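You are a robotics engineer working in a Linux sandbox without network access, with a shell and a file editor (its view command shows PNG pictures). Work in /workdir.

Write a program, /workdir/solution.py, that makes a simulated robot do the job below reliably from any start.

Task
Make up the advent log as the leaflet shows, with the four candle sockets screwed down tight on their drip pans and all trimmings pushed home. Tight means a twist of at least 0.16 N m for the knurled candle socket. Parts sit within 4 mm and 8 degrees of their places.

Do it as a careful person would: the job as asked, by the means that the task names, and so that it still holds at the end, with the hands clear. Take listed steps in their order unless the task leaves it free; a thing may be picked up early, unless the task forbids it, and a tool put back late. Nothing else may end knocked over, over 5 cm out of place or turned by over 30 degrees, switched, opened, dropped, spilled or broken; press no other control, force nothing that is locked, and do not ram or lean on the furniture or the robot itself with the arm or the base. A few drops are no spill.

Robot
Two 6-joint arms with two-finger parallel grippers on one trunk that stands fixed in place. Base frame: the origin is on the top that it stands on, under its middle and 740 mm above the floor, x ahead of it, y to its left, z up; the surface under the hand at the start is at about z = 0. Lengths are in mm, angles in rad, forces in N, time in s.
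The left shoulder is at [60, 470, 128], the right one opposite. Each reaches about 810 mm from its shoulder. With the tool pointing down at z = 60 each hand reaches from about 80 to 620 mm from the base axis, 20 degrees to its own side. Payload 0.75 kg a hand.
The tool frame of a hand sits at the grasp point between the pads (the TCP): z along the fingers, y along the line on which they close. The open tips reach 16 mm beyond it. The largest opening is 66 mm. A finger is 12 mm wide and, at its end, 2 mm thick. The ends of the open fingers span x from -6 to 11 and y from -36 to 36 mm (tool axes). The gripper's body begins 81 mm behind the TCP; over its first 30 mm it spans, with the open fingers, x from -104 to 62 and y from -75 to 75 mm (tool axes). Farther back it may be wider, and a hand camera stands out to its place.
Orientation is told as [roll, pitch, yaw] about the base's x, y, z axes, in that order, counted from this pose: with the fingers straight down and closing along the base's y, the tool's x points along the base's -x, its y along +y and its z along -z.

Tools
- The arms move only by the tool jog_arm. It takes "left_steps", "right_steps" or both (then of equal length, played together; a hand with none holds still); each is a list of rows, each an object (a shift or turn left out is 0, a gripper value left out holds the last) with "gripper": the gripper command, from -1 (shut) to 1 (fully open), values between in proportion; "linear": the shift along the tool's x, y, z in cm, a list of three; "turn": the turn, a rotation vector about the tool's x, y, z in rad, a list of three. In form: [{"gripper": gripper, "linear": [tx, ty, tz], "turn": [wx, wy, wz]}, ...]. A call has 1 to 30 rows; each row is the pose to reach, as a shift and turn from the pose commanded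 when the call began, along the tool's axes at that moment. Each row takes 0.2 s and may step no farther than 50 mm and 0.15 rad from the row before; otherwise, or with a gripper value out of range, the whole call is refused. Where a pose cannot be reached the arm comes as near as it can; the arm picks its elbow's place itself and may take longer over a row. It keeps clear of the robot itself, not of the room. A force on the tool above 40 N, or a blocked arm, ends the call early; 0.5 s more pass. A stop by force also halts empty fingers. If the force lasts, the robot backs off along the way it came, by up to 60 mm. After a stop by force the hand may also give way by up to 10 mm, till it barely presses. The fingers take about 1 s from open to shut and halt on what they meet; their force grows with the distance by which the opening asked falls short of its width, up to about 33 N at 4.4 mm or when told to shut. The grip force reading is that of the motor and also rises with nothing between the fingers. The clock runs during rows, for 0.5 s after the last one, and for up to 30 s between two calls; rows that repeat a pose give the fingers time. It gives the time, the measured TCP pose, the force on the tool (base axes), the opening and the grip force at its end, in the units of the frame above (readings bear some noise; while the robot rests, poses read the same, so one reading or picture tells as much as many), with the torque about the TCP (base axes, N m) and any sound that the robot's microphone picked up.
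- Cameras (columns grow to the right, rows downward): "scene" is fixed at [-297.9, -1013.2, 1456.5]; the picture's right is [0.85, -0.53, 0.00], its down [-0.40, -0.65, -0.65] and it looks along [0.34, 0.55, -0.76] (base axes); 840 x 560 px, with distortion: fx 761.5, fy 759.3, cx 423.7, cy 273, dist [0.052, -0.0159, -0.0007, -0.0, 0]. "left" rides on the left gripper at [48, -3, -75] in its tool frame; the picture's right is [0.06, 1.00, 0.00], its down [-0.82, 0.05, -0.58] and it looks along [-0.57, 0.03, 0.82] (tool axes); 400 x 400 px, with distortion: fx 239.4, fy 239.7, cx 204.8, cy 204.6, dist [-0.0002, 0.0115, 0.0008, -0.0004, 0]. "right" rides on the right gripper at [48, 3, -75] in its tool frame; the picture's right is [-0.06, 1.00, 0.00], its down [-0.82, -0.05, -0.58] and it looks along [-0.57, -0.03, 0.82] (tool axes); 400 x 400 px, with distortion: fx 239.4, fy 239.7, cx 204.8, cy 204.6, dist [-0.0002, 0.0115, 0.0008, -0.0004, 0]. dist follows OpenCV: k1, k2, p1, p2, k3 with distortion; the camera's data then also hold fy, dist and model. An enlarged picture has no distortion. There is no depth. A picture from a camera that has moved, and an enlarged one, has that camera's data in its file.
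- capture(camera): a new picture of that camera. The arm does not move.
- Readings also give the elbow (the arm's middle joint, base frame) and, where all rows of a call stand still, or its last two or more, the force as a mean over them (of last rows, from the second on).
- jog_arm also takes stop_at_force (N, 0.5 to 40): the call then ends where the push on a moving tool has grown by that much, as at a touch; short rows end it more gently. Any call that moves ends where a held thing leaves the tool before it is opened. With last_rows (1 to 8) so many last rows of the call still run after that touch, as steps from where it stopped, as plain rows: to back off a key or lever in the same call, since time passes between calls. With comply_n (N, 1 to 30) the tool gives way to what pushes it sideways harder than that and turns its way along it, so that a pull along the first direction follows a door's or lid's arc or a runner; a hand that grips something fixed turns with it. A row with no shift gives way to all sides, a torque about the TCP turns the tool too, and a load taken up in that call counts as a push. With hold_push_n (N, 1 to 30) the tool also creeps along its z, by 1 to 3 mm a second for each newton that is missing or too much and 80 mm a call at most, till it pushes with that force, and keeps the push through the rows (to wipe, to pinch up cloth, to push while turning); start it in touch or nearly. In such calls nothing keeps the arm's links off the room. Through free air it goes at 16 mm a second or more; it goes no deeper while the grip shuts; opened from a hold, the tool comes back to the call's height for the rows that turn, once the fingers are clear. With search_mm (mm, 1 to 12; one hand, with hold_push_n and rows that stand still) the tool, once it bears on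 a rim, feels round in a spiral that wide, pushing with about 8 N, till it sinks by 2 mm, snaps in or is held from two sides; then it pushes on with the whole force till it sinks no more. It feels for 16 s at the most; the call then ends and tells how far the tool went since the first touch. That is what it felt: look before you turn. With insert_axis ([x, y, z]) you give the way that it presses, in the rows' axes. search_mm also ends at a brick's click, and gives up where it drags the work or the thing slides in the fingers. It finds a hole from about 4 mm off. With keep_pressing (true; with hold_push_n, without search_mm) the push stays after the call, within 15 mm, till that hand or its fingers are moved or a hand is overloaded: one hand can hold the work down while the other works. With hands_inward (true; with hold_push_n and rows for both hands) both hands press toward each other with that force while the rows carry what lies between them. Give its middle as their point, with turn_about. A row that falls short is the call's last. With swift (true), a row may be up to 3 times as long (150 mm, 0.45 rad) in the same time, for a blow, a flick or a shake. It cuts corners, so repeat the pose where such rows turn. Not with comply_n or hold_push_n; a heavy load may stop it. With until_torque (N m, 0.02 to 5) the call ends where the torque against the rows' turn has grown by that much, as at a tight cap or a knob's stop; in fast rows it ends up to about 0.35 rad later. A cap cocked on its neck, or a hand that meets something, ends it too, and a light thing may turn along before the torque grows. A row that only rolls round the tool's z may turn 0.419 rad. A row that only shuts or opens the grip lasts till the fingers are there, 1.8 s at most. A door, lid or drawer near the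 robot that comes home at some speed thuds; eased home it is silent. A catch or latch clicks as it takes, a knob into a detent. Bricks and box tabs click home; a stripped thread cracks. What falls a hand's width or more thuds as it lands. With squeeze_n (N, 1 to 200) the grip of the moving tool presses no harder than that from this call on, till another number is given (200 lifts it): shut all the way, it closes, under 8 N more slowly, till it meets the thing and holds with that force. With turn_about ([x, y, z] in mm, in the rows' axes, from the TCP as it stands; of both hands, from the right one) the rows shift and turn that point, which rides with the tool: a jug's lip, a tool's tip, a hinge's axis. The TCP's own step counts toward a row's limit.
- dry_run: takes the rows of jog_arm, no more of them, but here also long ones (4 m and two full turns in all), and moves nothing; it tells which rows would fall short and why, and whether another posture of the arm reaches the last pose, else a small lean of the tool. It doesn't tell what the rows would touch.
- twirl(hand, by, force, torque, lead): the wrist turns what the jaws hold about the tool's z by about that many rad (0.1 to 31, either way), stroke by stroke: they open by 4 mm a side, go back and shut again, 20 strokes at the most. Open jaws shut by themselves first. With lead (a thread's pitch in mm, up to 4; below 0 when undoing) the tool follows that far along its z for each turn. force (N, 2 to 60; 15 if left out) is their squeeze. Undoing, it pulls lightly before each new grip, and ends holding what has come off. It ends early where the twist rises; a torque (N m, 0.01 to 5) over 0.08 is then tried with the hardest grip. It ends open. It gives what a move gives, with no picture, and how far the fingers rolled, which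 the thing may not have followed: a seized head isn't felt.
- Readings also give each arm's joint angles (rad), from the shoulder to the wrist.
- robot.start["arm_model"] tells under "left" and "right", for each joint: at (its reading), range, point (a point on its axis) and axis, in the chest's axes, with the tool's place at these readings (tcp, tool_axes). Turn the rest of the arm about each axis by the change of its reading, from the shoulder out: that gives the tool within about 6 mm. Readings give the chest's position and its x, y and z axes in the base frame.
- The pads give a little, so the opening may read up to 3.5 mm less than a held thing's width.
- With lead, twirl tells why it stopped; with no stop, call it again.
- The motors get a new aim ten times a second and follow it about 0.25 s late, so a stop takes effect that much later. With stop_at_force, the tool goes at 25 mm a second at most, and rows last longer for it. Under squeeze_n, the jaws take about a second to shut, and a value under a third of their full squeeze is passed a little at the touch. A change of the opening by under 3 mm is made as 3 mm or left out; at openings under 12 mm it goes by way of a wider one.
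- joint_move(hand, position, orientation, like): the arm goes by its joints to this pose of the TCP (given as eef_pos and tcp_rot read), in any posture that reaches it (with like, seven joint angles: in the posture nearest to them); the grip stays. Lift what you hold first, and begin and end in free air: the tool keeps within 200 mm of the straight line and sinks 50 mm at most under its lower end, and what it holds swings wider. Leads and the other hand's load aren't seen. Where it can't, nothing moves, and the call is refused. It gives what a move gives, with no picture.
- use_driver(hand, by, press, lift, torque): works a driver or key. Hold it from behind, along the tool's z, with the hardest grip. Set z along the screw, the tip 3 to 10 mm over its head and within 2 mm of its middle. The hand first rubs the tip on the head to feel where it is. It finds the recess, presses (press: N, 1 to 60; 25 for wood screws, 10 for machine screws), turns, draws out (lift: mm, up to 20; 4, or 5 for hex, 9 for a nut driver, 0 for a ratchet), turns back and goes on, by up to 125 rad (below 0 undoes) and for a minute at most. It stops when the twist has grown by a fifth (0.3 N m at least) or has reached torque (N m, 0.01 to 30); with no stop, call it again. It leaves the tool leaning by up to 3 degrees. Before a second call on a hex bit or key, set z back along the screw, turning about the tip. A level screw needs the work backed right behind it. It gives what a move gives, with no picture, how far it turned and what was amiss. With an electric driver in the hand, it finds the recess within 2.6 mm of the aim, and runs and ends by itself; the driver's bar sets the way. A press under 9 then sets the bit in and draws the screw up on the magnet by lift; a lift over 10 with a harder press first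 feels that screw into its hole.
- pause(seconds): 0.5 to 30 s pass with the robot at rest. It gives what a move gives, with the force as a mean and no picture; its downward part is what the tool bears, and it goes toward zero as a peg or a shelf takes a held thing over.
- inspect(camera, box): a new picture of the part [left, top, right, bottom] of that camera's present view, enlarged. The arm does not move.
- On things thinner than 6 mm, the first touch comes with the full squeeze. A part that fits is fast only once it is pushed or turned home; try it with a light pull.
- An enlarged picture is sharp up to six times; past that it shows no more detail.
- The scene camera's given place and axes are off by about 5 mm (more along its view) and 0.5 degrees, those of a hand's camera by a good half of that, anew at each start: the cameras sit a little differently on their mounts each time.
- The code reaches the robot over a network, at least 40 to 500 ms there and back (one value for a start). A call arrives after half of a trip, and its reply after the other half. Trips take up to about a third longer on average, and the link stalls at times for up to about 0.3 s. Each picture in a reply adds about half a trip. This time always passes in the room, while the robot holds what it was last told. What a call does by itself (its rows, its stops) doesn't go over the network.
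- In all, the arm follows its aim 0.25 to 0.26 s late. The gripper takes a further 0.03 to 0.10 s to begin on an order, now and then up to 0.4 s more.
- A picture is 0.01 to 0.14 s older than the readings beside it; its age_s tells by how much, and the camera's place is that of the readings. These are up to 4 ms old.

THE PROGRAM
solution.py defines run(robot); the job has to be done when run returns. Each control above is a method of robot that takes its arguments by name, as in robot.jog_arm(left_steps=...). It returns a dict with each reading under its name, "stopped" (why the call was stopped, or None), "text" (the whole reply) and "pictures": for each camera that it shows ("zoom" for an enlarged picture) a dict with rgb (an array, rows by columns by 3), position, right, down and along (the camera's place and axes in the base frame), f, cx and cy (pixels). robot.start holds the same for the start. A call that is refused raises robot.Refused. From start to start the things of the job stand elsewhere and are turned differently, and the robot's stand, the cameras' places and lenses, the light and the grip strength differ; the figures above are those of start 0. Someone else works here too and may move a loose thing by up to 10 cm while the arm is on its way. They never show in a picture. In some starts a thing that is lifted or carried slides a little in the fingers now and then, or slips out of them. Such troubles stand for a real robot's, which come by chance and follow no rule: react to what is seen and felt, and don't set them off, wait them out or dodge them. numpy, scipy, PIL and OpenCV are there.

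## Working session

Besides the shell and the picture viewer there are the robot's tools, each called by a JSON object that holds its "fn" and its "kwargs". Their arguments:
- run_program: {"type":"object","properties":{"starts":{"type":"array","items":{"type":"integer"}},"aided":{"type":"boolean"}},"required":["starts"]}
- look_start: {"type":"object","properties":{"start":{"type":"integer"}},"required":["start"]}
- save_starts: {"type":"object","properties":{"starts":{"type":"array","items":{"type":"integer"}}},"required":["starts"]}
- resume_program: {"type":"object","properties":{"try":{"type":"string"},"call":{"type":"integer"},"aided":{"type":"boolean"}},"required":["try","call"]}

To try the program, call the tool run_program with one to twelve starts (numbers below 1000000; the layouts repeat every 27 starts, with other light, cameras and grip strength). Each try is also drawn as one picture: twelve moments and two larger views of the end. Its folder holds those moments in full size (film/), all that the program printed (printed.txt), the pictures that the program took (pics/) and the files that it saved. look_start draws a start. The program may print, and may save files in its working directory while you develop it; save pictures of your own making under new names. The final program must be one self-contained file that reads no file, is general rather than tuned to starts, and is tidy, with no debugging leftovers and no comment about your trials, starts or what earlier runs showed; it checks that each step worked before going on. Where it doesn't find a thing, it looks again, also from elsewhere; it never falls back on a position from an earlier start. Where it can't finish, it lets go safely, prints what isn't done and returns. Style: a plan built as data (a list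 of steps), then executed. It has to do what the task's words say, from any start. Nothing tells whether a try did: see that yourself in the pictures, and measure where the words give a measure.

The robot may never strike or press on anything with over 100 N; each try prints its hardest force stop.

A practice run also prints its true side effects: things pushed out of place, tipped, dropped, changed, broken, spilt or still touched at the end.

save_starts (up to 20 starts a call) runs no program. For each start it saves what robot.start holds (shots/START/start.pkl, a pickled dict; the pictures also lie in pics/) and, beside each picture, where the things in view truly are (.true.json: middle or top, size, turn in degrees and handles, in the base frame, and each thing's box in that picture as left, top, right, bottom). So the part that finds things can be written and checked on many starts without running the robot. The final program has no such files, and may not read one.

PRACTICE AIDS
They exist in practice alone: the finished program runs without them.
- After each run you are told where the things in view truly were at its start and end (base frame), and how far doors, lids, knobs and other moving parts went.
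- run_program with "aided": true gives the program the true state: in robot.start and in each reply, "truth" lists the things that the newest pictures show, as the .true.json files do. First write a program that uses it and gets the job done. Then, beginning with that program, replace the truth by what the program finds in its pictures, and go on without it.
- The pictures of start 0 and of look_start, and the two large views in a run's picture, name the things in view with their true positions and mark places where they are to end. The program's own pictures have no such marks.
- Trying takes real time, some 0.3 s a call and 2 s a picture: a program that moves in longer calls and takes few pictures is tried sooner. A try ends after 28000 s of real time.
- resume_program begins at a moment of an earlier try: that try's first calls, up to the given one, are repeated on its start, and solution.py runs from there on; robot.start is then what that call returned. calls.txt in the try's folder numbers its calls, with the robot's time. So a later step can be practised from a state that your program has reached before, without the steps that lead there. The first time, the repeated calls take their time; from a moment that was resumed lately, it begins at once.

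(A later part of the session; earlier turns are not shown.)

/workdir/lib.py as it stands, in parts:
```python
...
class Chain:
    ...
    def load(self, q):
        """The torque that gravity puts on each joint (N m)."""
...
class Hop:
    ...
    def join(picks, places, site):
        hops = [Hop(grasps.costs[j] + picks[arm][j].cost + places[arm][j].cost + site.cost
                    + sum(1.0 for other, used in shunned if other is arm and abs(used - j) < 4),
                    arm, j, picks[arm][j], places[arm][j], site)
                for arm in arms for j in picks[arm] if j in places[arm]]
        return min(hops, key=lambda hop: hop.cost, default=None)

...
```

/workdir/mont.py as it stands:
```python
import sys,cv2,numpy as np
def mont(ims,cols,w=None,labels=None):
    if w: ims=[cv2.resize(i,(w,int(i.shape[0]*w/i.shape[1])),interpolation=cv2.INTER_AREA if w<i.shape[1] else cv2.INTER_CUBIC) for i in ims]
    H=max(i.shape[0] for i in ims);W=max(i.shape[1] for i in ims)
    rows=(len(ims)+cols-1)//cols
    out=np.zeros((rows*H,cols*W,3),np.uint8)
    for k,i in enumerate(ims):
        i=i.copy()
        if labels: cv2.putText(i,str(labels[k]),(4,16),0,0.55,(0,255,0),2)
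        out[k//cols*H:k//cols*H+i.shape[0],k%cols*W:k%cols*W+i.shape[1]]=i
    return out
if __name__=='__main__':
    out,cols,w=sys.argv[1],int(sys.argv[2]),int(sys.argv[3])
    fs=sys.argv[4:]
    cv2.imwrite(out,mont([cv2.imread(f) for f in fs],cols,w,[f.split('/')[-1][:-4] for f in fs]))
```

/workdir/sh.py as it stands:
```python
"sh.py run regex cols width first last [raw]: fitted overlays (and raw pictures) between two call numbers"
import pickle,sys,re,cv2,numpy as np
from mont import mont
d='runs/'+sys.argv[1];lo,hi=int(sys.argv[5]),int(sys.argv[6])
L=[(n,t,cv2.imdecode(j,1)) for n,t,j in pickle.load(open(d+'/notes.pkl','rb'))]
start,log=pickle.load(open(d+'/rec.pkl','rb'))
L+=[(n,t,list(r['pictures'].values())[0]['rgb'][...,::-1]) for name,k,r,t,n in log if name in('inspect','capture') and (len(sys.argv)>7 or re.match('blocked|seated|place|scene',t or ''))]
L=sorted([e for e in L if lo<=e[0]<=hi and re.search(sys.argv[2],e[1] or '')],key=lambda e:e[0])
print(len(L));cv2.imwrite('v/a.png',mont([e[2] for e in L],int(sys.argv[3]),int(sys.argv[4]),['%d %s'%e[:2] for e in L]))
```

```bash
cd /workdir; for s in 2 9 13; do echo == $s; grep "JOB\|twirl\|home?\|TROUBLE\|FAILED\|RECOVER\| hop \|REFUSED" runs/018_start$s/log.txt | cut -c1-200; done
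```

```text
== 2
93 140s JOB drip pan 6.7 50
98 176s  hop left pitch 0 w 54 cost 0.5 [381.   59.6  36.1] 0.0 final
136 247s  home? [ 0.6  0.1 -0.4] tilt 0.0
136 247s JOB socket 6.7 50
140 253s  hop left pitch -68 w 27 cost 1.3 [320.4  84.8  35.8] 0.0 
152 273s REFUSED joint_move it found no way there; nothing moved
172 308s  hop left pitch 0 w 27 cost 0.2 [381.   59.6  38.1] 0.0 final
200 389s   twirl [-0.1 -1.2 31.7] 27.4 389.3 the arm has no room for the strokes | fingers rolled: 2.67 strokes: 5 stopped: the arm has no room for the strokes
203 392s  TROUBLE the left arm cannot reach there
206 397s  RECOVER the left arm cannot reach there
212 404s  hop left pitch 0 w 27 cost 1.3 [381.   59.6  38.1] 0.0 final
241 501s   twirl [-2.   0.5 25.1] 26.6 501.1 the arm has no room for the strokes | fingers rolled: 4.625 strokes: 6 stopped: the arm has no room for the strokes
244 504s  TROUBLE the left arm cannot reach there
247 509s  RECOVER the left arm cannot reach there
252 515s  hop left pitch 0 w 27 cost 2.3 [381.   59.6  38.1] 0.0 final
262 538s  TROUBLE the left arm was stopped in row 6 (left hand): the held thing left the tool; the commanded pose is now the measured one
268 549s  RECOVER the left arm cannot reach there
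268 549s FAILED it would not go in place
268 549s JOB tree 50 -100
274 559s  hop right pitch 0 w 32 cost 0.2 [423.9 -90.6  18.6] 0.0 final
318 638s  home? [-0.1  0.8 -3.4] tilt 0.0
318 638s JOB bauble -50 -178
323 646s  hop right pitch -75 w 30 cost 1.8 [ 322.4 -158.2   25.2] 0.0 
334 664s REFUSED joint_move it found no way there; nothing moved
363 717s  hop right pitch 0 w 30 cost 0.2 [ 322.5 -158.2   18.2] 0.0 final
408 798s  home? [ 0.7 -0.9  0.7] tilt 0.0
408 798s JOB candle 6.7 50
413 807s  hop left pitch 0 w 21 cost 0.2 [378.6  69.9  52.1] 0.0 final
613 1163s  TROUBLE the candle finds no way in
631 1196s  hop right pitch 30 w 21 cost 1.1 [376.9  68.8  52.1] 0.0 final
643 1218s REFUSED joint_move it found no way there; nothing moved
644 1218s REFUSED joint_move it found no way there; nothing moved
645 1218s REFUSED joint_move it found no way there; nothing moved
645 1218s  TROUBLE the right arm refused joint_move: it found no way there; nothing moved
647 1221s REFUSED joint_move it found no way there; nothing moved
648 1221s REFUSED joint_move it found no way there; nothing moved
649 1221s REFUSED joint_move it found no way there; nothing moved
649 1221s  RECOVER the right arm refused joint_move: it found no way there; nothing moved
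650 1221s REFUSED joint_move it found no way there; nothing moved
652 1227s  TROUBLE the left arm finds no place to look from
664 1251s  hop right pitch -45 w 21 cost 0.9 [376.9  68.8  52.1] 0.0 final
811 1546s  TROUBLE the candle finds no way in
824 1572s FAILED it would not go in place
== 9
92 109s JOB drip pan 6.7 50
96 143s  hop left pitch 0 w 54 cost 0.5 [381.   61.5  36.1] 0.0 final
134 204s  home? [ 0.9  0.1 -0.5] tilt 0.0
134 204s JOB socket 6.7 50
138 208s  hop left pitch -82 w 27 cost 1.4 [320.2  86.2  35.8] 0.0 
150 225s REFUSED joint_move it found no way there; nothing moved
152 228s REFUSED joint_move it found no way there; nothing moved
174 258s  hop left pitch 0 w 27 cost 0.2 [381.   61.5  38.1] 0.0 final
203 384s   twirl [ 2.6 -2.3 14.5] 65.5 384.5 None | fingers rolled: 4.992 strokes: 7
205 446s   twirl [ 2.2 -2.5 24.5] 66.0 446.9 None | fingers rolled: 2.985 strokes: 7
207 511s   twirl [-2.8 -8.3 22.6] 39.0 511.8 the grip shut on nothing | fingers rolled: 0.96 strokes: 1 stopped: the grip shut on nothing
210 514s  TROUBLE the left arm cannot reach there
213 518s  RECOVER the left arm cannot reach there
218 523s  hop left pitch 0 w 27 cost 1.3 [381.   61.5  38.1] 0.0 final
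249 634s   twirl [ 1.3 -5.6 15.2] 65.5 634.4 None | fingers rolled: 2.653 strokes: 4
251 694s   twirl [ 0.7 -7.7 15.4] 65.5 694.6 None | fingers rolled: 0.052 strokes: 3
253 725s   twirl [ 0.7 -5.4 18.9] 51.8 725.0 the arm has no room for the strokes | fingers rolled: 0.052 strokes: 3 stopped: the arm has no room for the strokes
256 726s  TROUBLE the left arm cannot reach there
259 730s  RECOVER the left arm cannot reach there
270 742s  TROUBLE the left arm finds no place to look from
271 744s FAILED it would not go in place
271 744s JOB tree 50 -100
275 749s  hop right pitch -82 w 15 cost 4.9 [ 328.  -159.1   25.2] 0.0 
288 767s REFUSED joint_move it found no way there; nothing moved
289 767s REFUSED joint_move it found no way there; nothing moved
291 768s REFUSED joint_move it found no way there; nothing moved
291 768s  TROUBLE the right arm refused joint_move: it found no way there; nothing moved
303 789s  hop right pitch -75 w 32 cost 0.9 [326.5 -81.2  25.1] 0.0 
315 805s REFUSED joint_move it found no way there; nothing moved
343 851s  hop right pitch 0 w 32 cost 0.2 [425.7 -81.5  18.6] 0.0 final
391 927s  home? [ 3.6  0.  -2.7] tilt 0.0
391 927s JOB bauble -50 -178
395 932s  hop right pitch 30 w 30 cost 1.5 [ 327.1 -161.2   18.2] 0.0 final
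443 1015s  home? [1.9 0.8 1.2] tilt 0.0
443 1015s JOB candle 6.7 50
448 1022s  hop left pitch 0 w 21 cost 0.2 [379.7  67.8  52.1] 0.0 final
463 1043s REFUSED joint_move it found no way there; nothing moved
648 1332s  TROUBLE the candle finds no way in
664 1361s  hop left pitch 45 w 21 cost 1.0 [380.7  70.4  52.1] 0.0 final
829 1636s  TROUBLE the candle finds no way in
848 1666s  hop left pitch 30 w 21 cost 1.0 [380.7  70.4  52.1] 0.0 final
860 1681s REFUSED joint_move it found no way there; nothing moved
961 1853s  home? [ 1.3 -0.8  9.1] tilt 0.0
965 1857s  hop left pitch 0 w 21 cost 0.2 [378.9  70.6  52.1] 0.0 final
980 1875s REFUSED joint_move it found no way there; nothing moved
982 1878s REFUSED joint_move it found no way there; nothing moved
1172 2161s  TROUBLE the candle finds no way in
1184 2185s FAILED it would not go in place
== 13
93 131s JOB drip pan 6.7 50
97 166s  hop left pitch 0 w 54 cost 0.5 [382.   56.   36.1] 0.0 final
138 240s  home? [ 0.6 -1.2 -0.7] tilt 0.0
138 240s JOB socket 6.7 50
142 246s  hop left pitch -82 w 27 cost 1.3 [321.6  81.6  35.8] 0.0 
155 268s REFUSED joint_move it found no way there; nothing moved
157 271s REFUSED joint_move it found no way there; nothing moved
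178 305s  hop left pitch 0 w 27 cost 0.2 [382.   56.   38.1] 0.0 final
208 378s   twirl [-1.8 -3.1 25.5] 41.4 378.0 the twist at the wrist rose to the torque asked for | fingers rolled: 2.217 strokes: 3 stopped: the twist at the wrist rose to the torque asked for
220 394s  home? [-6.  -0.6  2.3] tilt 0.0
224 399s  hop left pitch 0 w 27 cost 0.3 [382.   56.   38.1] 0.0 final
264 491s   twirl [-4.2 -4.7 24.2] 38.4 491.7 the grip shut on nothing | fingers rolled: 2.618 strokes: 2 stopped: the grip shut on nothing
275 508s  home? [ 1.  -0.8  1.9] tilt 0.0
275 508s JOB tree 50 -100
280 518s  hop right pitch 0 w 32 cost 0.2 [422.1 -82.2  18.6] 0.0 final
323 593s  home? [ 3.1 -2.7 -2.5] tilt 0.0
323 593s JOB bauble -50 -178
327 598s  hop right pitch 0 w 30 cost 0.5 [ 320.1 -157.6   18.2] 0.0 final
353 638s  TROUBLE the right arm cannot reach there
369 668s  hop left pitch 30 w 30 cost 1.2 [ 320.1 -157.6   18.2] 0.0 final
381 688s REFUSED joint_move it found no way there; nothing moved
402 728s  TROUBLE the left arm was stopped in row 4 (left hand): the force on the tool passed its limit at 40 N (the readings are from after the stop); the commanded pose is now the measured one
409 743s  RECOVER the left arm cannot reach there
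418 757s  hop right pitch 30 w 30 cost 1.1 [ 320.1 -157.6   18.2] 0.0 final
466 843s  home? [-0.1  0.3  1.1] tilt 0.0
466 843s JOB candle 6.7 50
471 851s  hop left pitch 0 w 21 cost 0.2 [382.5  69.   52.1] 0.0 final
552 990s  home? [-1.5 -2.6  9.9] tilt 0.0
556 994s  hop left pitch 0 w 21 cost 0.2 [384.3  71.5  52.1] 0.0 final
614 1091s  home? [-1.4 -2.9  9.9] tilt 0.0
619 1097s  hop left pitch 0 w 21 cost 0.2 [384.3  71.5  52.1] 0.0 final
843 1462s  TROUBLE the left arm cannot reach there
845 1464s  RECOVER the left arm cannot reach there
854 1479s  hop left pitch -15 w 21 cost 0.3 [383.3  72.5  52.1] 0.0 final
1003 1734s  home? [ 3.8 -3.9 18.4] tilt 9.5
1003 1734s FAILED it would not go in place
```

```bash
cd /workdir; python3 - <<'E'
import pickle
start,log=pickle.load(open('runs/018_start5/rec.pkl','rb'))
for name,k,r,tag,n in log:
    if name=='twirl': print(k);print('\n'.join(l for l in r['text'].split('\n') if not l.startswith(('right_','chest','truth'))));print([k for k in r])
E
python3 sh.py 018_start5 'socket' 5 300 186 217 raw
```

```text
{'hand': 'left', 'by': 20, 'force': 15, 'torque': 0.24, 'lead': 1.0}
time_s: 369.6
left_eef_pos: [387.8, 60.0, 63.9]
left_tcp_rot: [-0.045, 0.051, 2.665]
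left_wrist_force: [-1.8, 2.2, 0.2]
left_mean force: [-2.82, 4.41, 0.02]
left_ft_torque: [0.22, 0.08, 0.01]
left_finger_gap: 41.4
left_gripper_force: 0.1
left_joint angles: [0.92, 0.642, 0.0, 1.162, -0.065, 1.309, -2.681]
left_elbow: [198.0, 289.0, 333.0]
fingers rolled: 6.318
strokes: 8
['stopped', 'text', 'time_s', 'left_eef_pos', 'left_tcp_rot', 'left_wrist_force', 'left_mean force', 'left_ft_torque', 'left_finger_gap', 'left_gripper_force', 'left_joint angles', 'left_elbow', 'right_eef_pos', 'right_tcp_rot', 'right_wrist_force', 'right_mean force', 'right_ft_torque', 'right_finger_gap', 'right_gripper_force', 'right_joint angles', 'right_elbow', 'chest position', 'chest axes', 'fingers rolled', 'strokes', 'truth', 'pictures']
{'hand': 'left', 'by': 20, 'force': 15, 'torque': 0.24, 'lead': 1.0}
time_s: 412.7
left_eef_pos: [380.3, 60.0, 60.7]
left_tcp_rot: [0.025, 0.049, -2.194]
left_wrist_force: [-4.4, 1.5, 0.6]
left_mean force: [-3.97, 1.21, 0.9]
left_ft_torque: [0.07, 0.17, 0.07]
left_finger_gap: 38.0
left_gripper_force: 12.4
left_joint angles: [0.929, 0.644, 0.0, 1.171, -0.056, 1.319, -1.253]
left_elbow: [196.1, 288.0, 332.0]
fingers rolled: 1.623
strokes: 2
stopped: the grip shut on nothing
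['stopped', 'text', 'time_s', 'left_eef_pos', 'left_tcp_rot', 'left_wrist_force', 'left_mean force', 'left_ft_torque', 'left_finger_gap', 'left_gripper_force', 'left_joint angles', 'left_elbow', 'right_eef_pos', 'right_tcp_rot', 'right_wrist_force', 'right_mean force', 'right_ft_torque', 'right_finger_gap', 'right_gripper_force', 'right_joint angles', 'right_elbow', 'chest position', 'chest axes', 'fingers rolled', 'strokes', 'truth', 'pictures']
15
```

View /workdir/v/a.png

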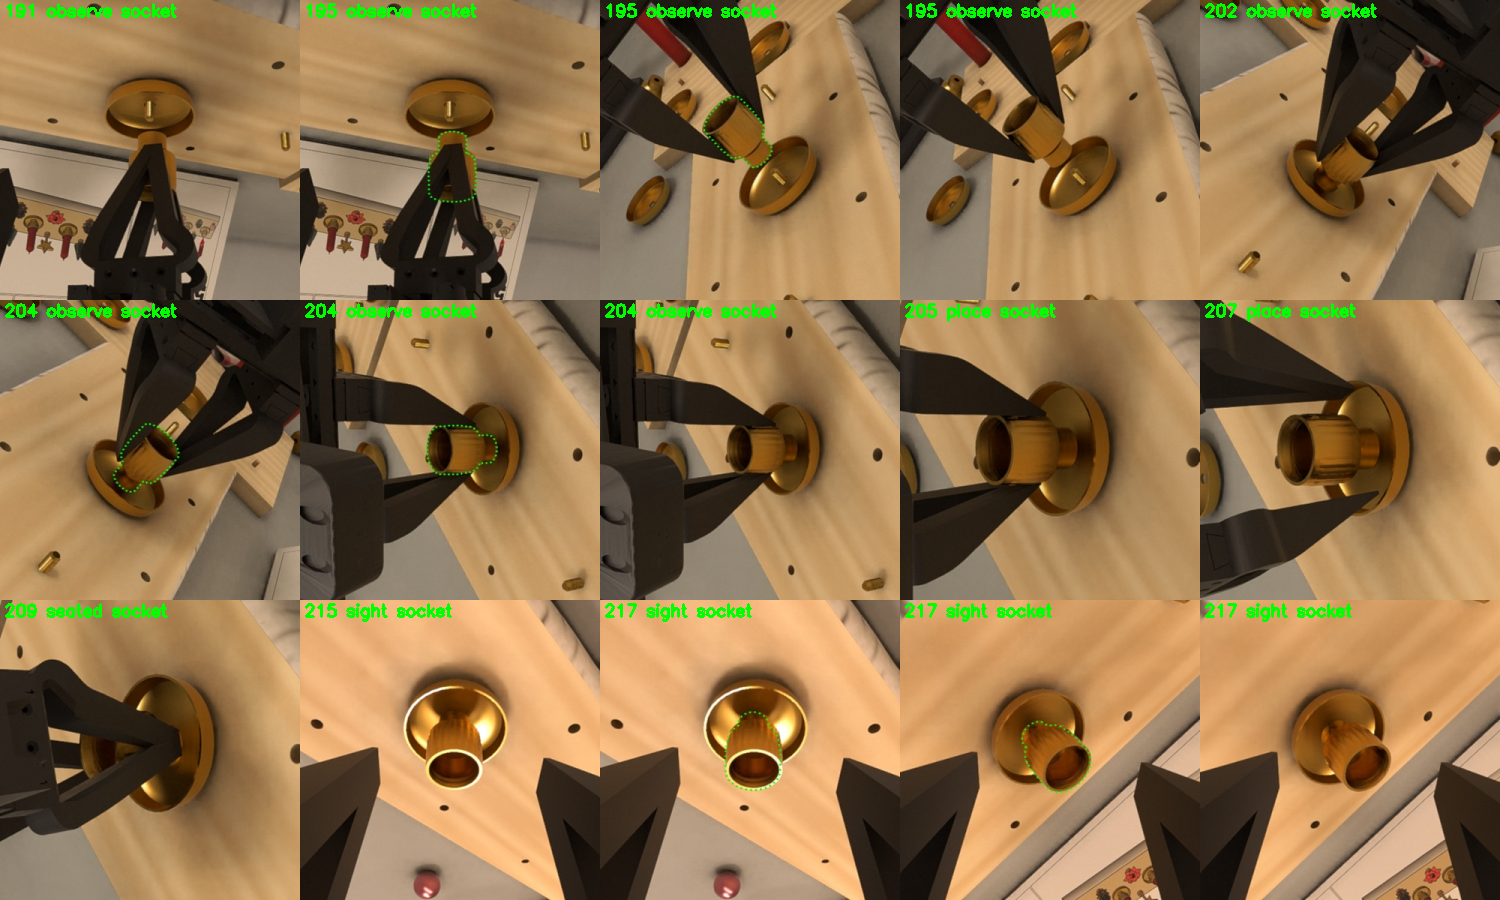

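```bash
cd /workdir; python3 - <<'E'
import pickle,numpy as np
for s,lo,hi in((5,186,540),(13,195,280),(2,190,245),(9,195,260)):
    start,log=pickle.load(open(f'runs/018_start{s}/rec.pkl','rb'));last=None
    print('==',s)
    for name,k,r,tag,n in log:
        if isinstance(r,str) or not lo<=n<=hi: continue
        if name=='twirl': print(n,'twirl',r['fingers rolled'],r['stopped'],r['left_ft_torque'])
        T=[t for t in r.get('truth',[]) if ('socket' in t['name'] or 'pan' in t['name']) and abs(t['centre'][0]-385)<20 and abs(t['centre'][1]-60)<30]
        o=[(t['name'][-6:],t['centre'],t.get('yaw',t.get('turn')),t['tilt']) for t in T]
        if T and last is None: print(T[0])
        if o and o!=last: print(n,name,o);last=o
E
```

```text
== 5
{'name': 'brass drip pan', 'centre': [384.0, 60.0, 42.0], 'size': [54.0, 54.0, 11.0], 'yaw': 159.0, 'tilt': 0, 'foot_top_z': [36.0, 47.0]}
186 jog_arm [('ip pan', [384.0, 60.0, 42.0], 159.0, 0)]
206 twirl 6.318 None [0.22, 0.08, 0.01]
206 twirl [('ip pan', [383.0, 61.0, 42.0], -150.0, 0)]
208 twirl 1.623 the grip shut on nothing [0.07, 0.17, 0.07]
208 twirl [('ip pan', [387.0, 59.0, 43.0], -110.0, 3)]
211 jog_arm [('ip pan', [387.0, 59.0, 42.0], -110.0, 0)]
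288 jog_arm [('ip pan', [386.0, 59.0, 42.0], -110.0, 0)]
== 13
{'name': 'brass drip pan', 'centre': [384.0, 59.0, 42.0], 'size': [54.0, 54.0, 11.0], 'yaw': -26.0, 'tilt': 0, 'foot_top_z': [36.0, 47.0]}
195 joint_move [('ip pan', [384.0, 59.0, 42.0], -26.0, 0)]
208 twirl 2.217 the twist at the wrist rose to the torque asked for [0.23, 0.11, -0.05]
208 twirl [('ip pan', [378.0, 58.0, 42.0], -32.0, 0)]
233 jog_arm [('ip pan', [377.0, 62.0, 56.0], -32.0, 4)]
234 jog_arm [('ip pan', [377.0, 64.0, 89.0], -31.0, 11)]
235 joint_move [('ip pan', [384.0, 65.0, 70.0], -34.0, 7)]
236 jog_arm [('ip pan', [384.0, 65.0, 55.0], -34.0, 3)]
238 joint_move [('ip pan', [384.0, 65.0, 54.0], -34.0, 3)]
240 joint_move [('ip pan', [384.0, 66.0, 52.0], -34.0, 3)]
243 jog_arm [('ip pan', [383.0, 69.0, 49.0], -34.0, 2)]
244 jog_arm [('ip pan', [383.0, 69.0, 48.0], -33.0, 2)]
245 joint_move [('ip pan', [383.0, 69.0, 47.0], -33.0, 1)]
248 joint_move [('ip pan', [383.0, 69.0, 46.0], -33.0, 1)]
250 jog_arm [('ip pan', [382.0, 72.0, 47.0], -33.0, 1)]
251 jog_arm [('ip pan', [382.0, 74.0, 45.0], -33.0, 1)]
252 jog_arm [('ip pan', [383.0, 74.0, 44.0], -33.0, 1)]
253 jog_arm [('ip pan', [383.0, 72.0, 46.0], -34.0, 1)]
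254 jog_arm [('ip pan', [383.0, 73.0, 44.0], -34.0, 1)]
255 jog_arm [('ip pan', [384.0, 72.0, 42.0], -34.0, 0)]
264 twirl 2.618 the grip shut on nothing [-0.28, -0.11, -0.04]
264 twirl [('ip pan', [386.0, 73.0, 42.0], -33.0, 1)]
267 jog_arm [('ip pan', [385.0, 73.0, 42.0], -34.0, 0)]
268 jog_arm [('ip pan', [385.0, 73.0, 42.0], -35.0, 0)]
== 2
{'name': 'brass drip pan', 'centre': [385.0, 61.0, 42.0], 'size': [54.0, 54.0, 11.0], 'yaw': 139.0, 'tilt': 0, 'foot_top_z': [36.0, 47.0]}
190 inspect [('ip pan', [385.0, 61.0, 42.0], 139.0, 0)]
200 twirl 2.67 the arm has no room for the strokes [-0.07, 0.1, 0.04]
221 jog_arm [('ip pan', [383.0, 61.0, 42.0], 140.0, 0)]
241 twirl 4.625 the arm has no room for the strokes [0.08, 0.23, -0.04]
241 twirl [('ip pan', [384.0, 61.0, 42.0], 138.0, 0)]
244 jog_arm [('ip pan', [383.0, 60.0, 42.0], 138.0, 2)]
245 joint_move [('ip pan', [383.0, 60.0, 42.0], 138.0, 3)]
== 9
{'name': 'brass drip pan', 'centre': [384.0, 60.0, 42.0], 'size': [54.0, 54.0, 11.0], 'yaw': -167.0, 'tilt': 0, 'foot_top_z': [36.0, 47.0]}
195 jog_arm [('ip pan', [384.0, 60.0, 42.0], -167.0, 0)]
203 twirl 4.992 None [0.15, 0.09, -0.01]
203 twirl [('ip pan', [383.0, 60.0, 42.0], -164.0, 0)]
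205 twirl 2.985 None [0.13, 0.18, 0.05]
205 twirl [('ip pan', [383.0, 59.0, 42.0], 7.0, 0)]
207 twirl 0.96 the grip shut on nothing [-0.16, 0.08, -0.03]
207 twirl [('ip pan', [385.0, 59.0, 42.0], 6.0, 0)]
213 jog_arm [('ip pan', [385.0, 59.0, 42.0], 8.0, 1)]
214 joint_move [('ip pan', [385.0, 59.0, 42.0], 15.0, 0)]
227 jog_arm [('ip pan', [386.0, 65.0, 55.0], 15.0, 3)]
228 jog_arm [('ip pan', [382.0, 64.0, 93.0], 17.0, 12)]
229 joint_move [('ip pan', [385.0, 66.0, 63.0], 16.0, 5)]
230 jog_arm [('ip pan', [384.0, 66.0, 47.0], 16.0, 1)]
231 jog_arm [('ip pan', [384.0, 66.0, 46.0], 16.0, 1)]
232 joint_move [('ip pan', [384.0, 66.0, 45.0], 16.0, 1)]
234 joint_move [('ip pan', [384.0, 67.0, 44.0], 16.0, 1)]
236 jog_arm [('ip pan', [384.0, 68.0, 45.0], 16.0, 1)]
237 jog_arm [('ip pan', [384.0, 68.0, 46.0], 16.0, 1)]
238 jog_arm [('ip pan', [384.0, 68.0, 43.0], 16.0, 1)]
239 jog_arm [('ip pan', [384.0, 68.0, 44.0], 16.0, 1)]
240 jog_arm [('ip pan', [384.0, 67.0, 46.0], 16.0, 1)]
241 jog_arm [('ip pan', [383.0, 68.0, 42.0], 16.0, 0)]
249 twirl 2.653 None [0.09, 0.16, 0.03]
249 twirl [('ip pan', [383.0, 66.0, 42.0], 16.0, 0)]
251 twirl 0.052 None [-0.11, -0.14, 0.02]
251 twirl [('ip pan', [382.0, 67.0, 42.0], 26.0, 0)]
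253 twirl 0.052 the arm has no room for the strokes [0.1, 0.22, 0.03]
253 twirl [('ip pan', [382.0, 67.0, 42.0], 23.0, 0)]
```

```bash
cd /workdir; python3 sh.py 018_start5 'candle' 6 260 483 592
```

```text
30
```

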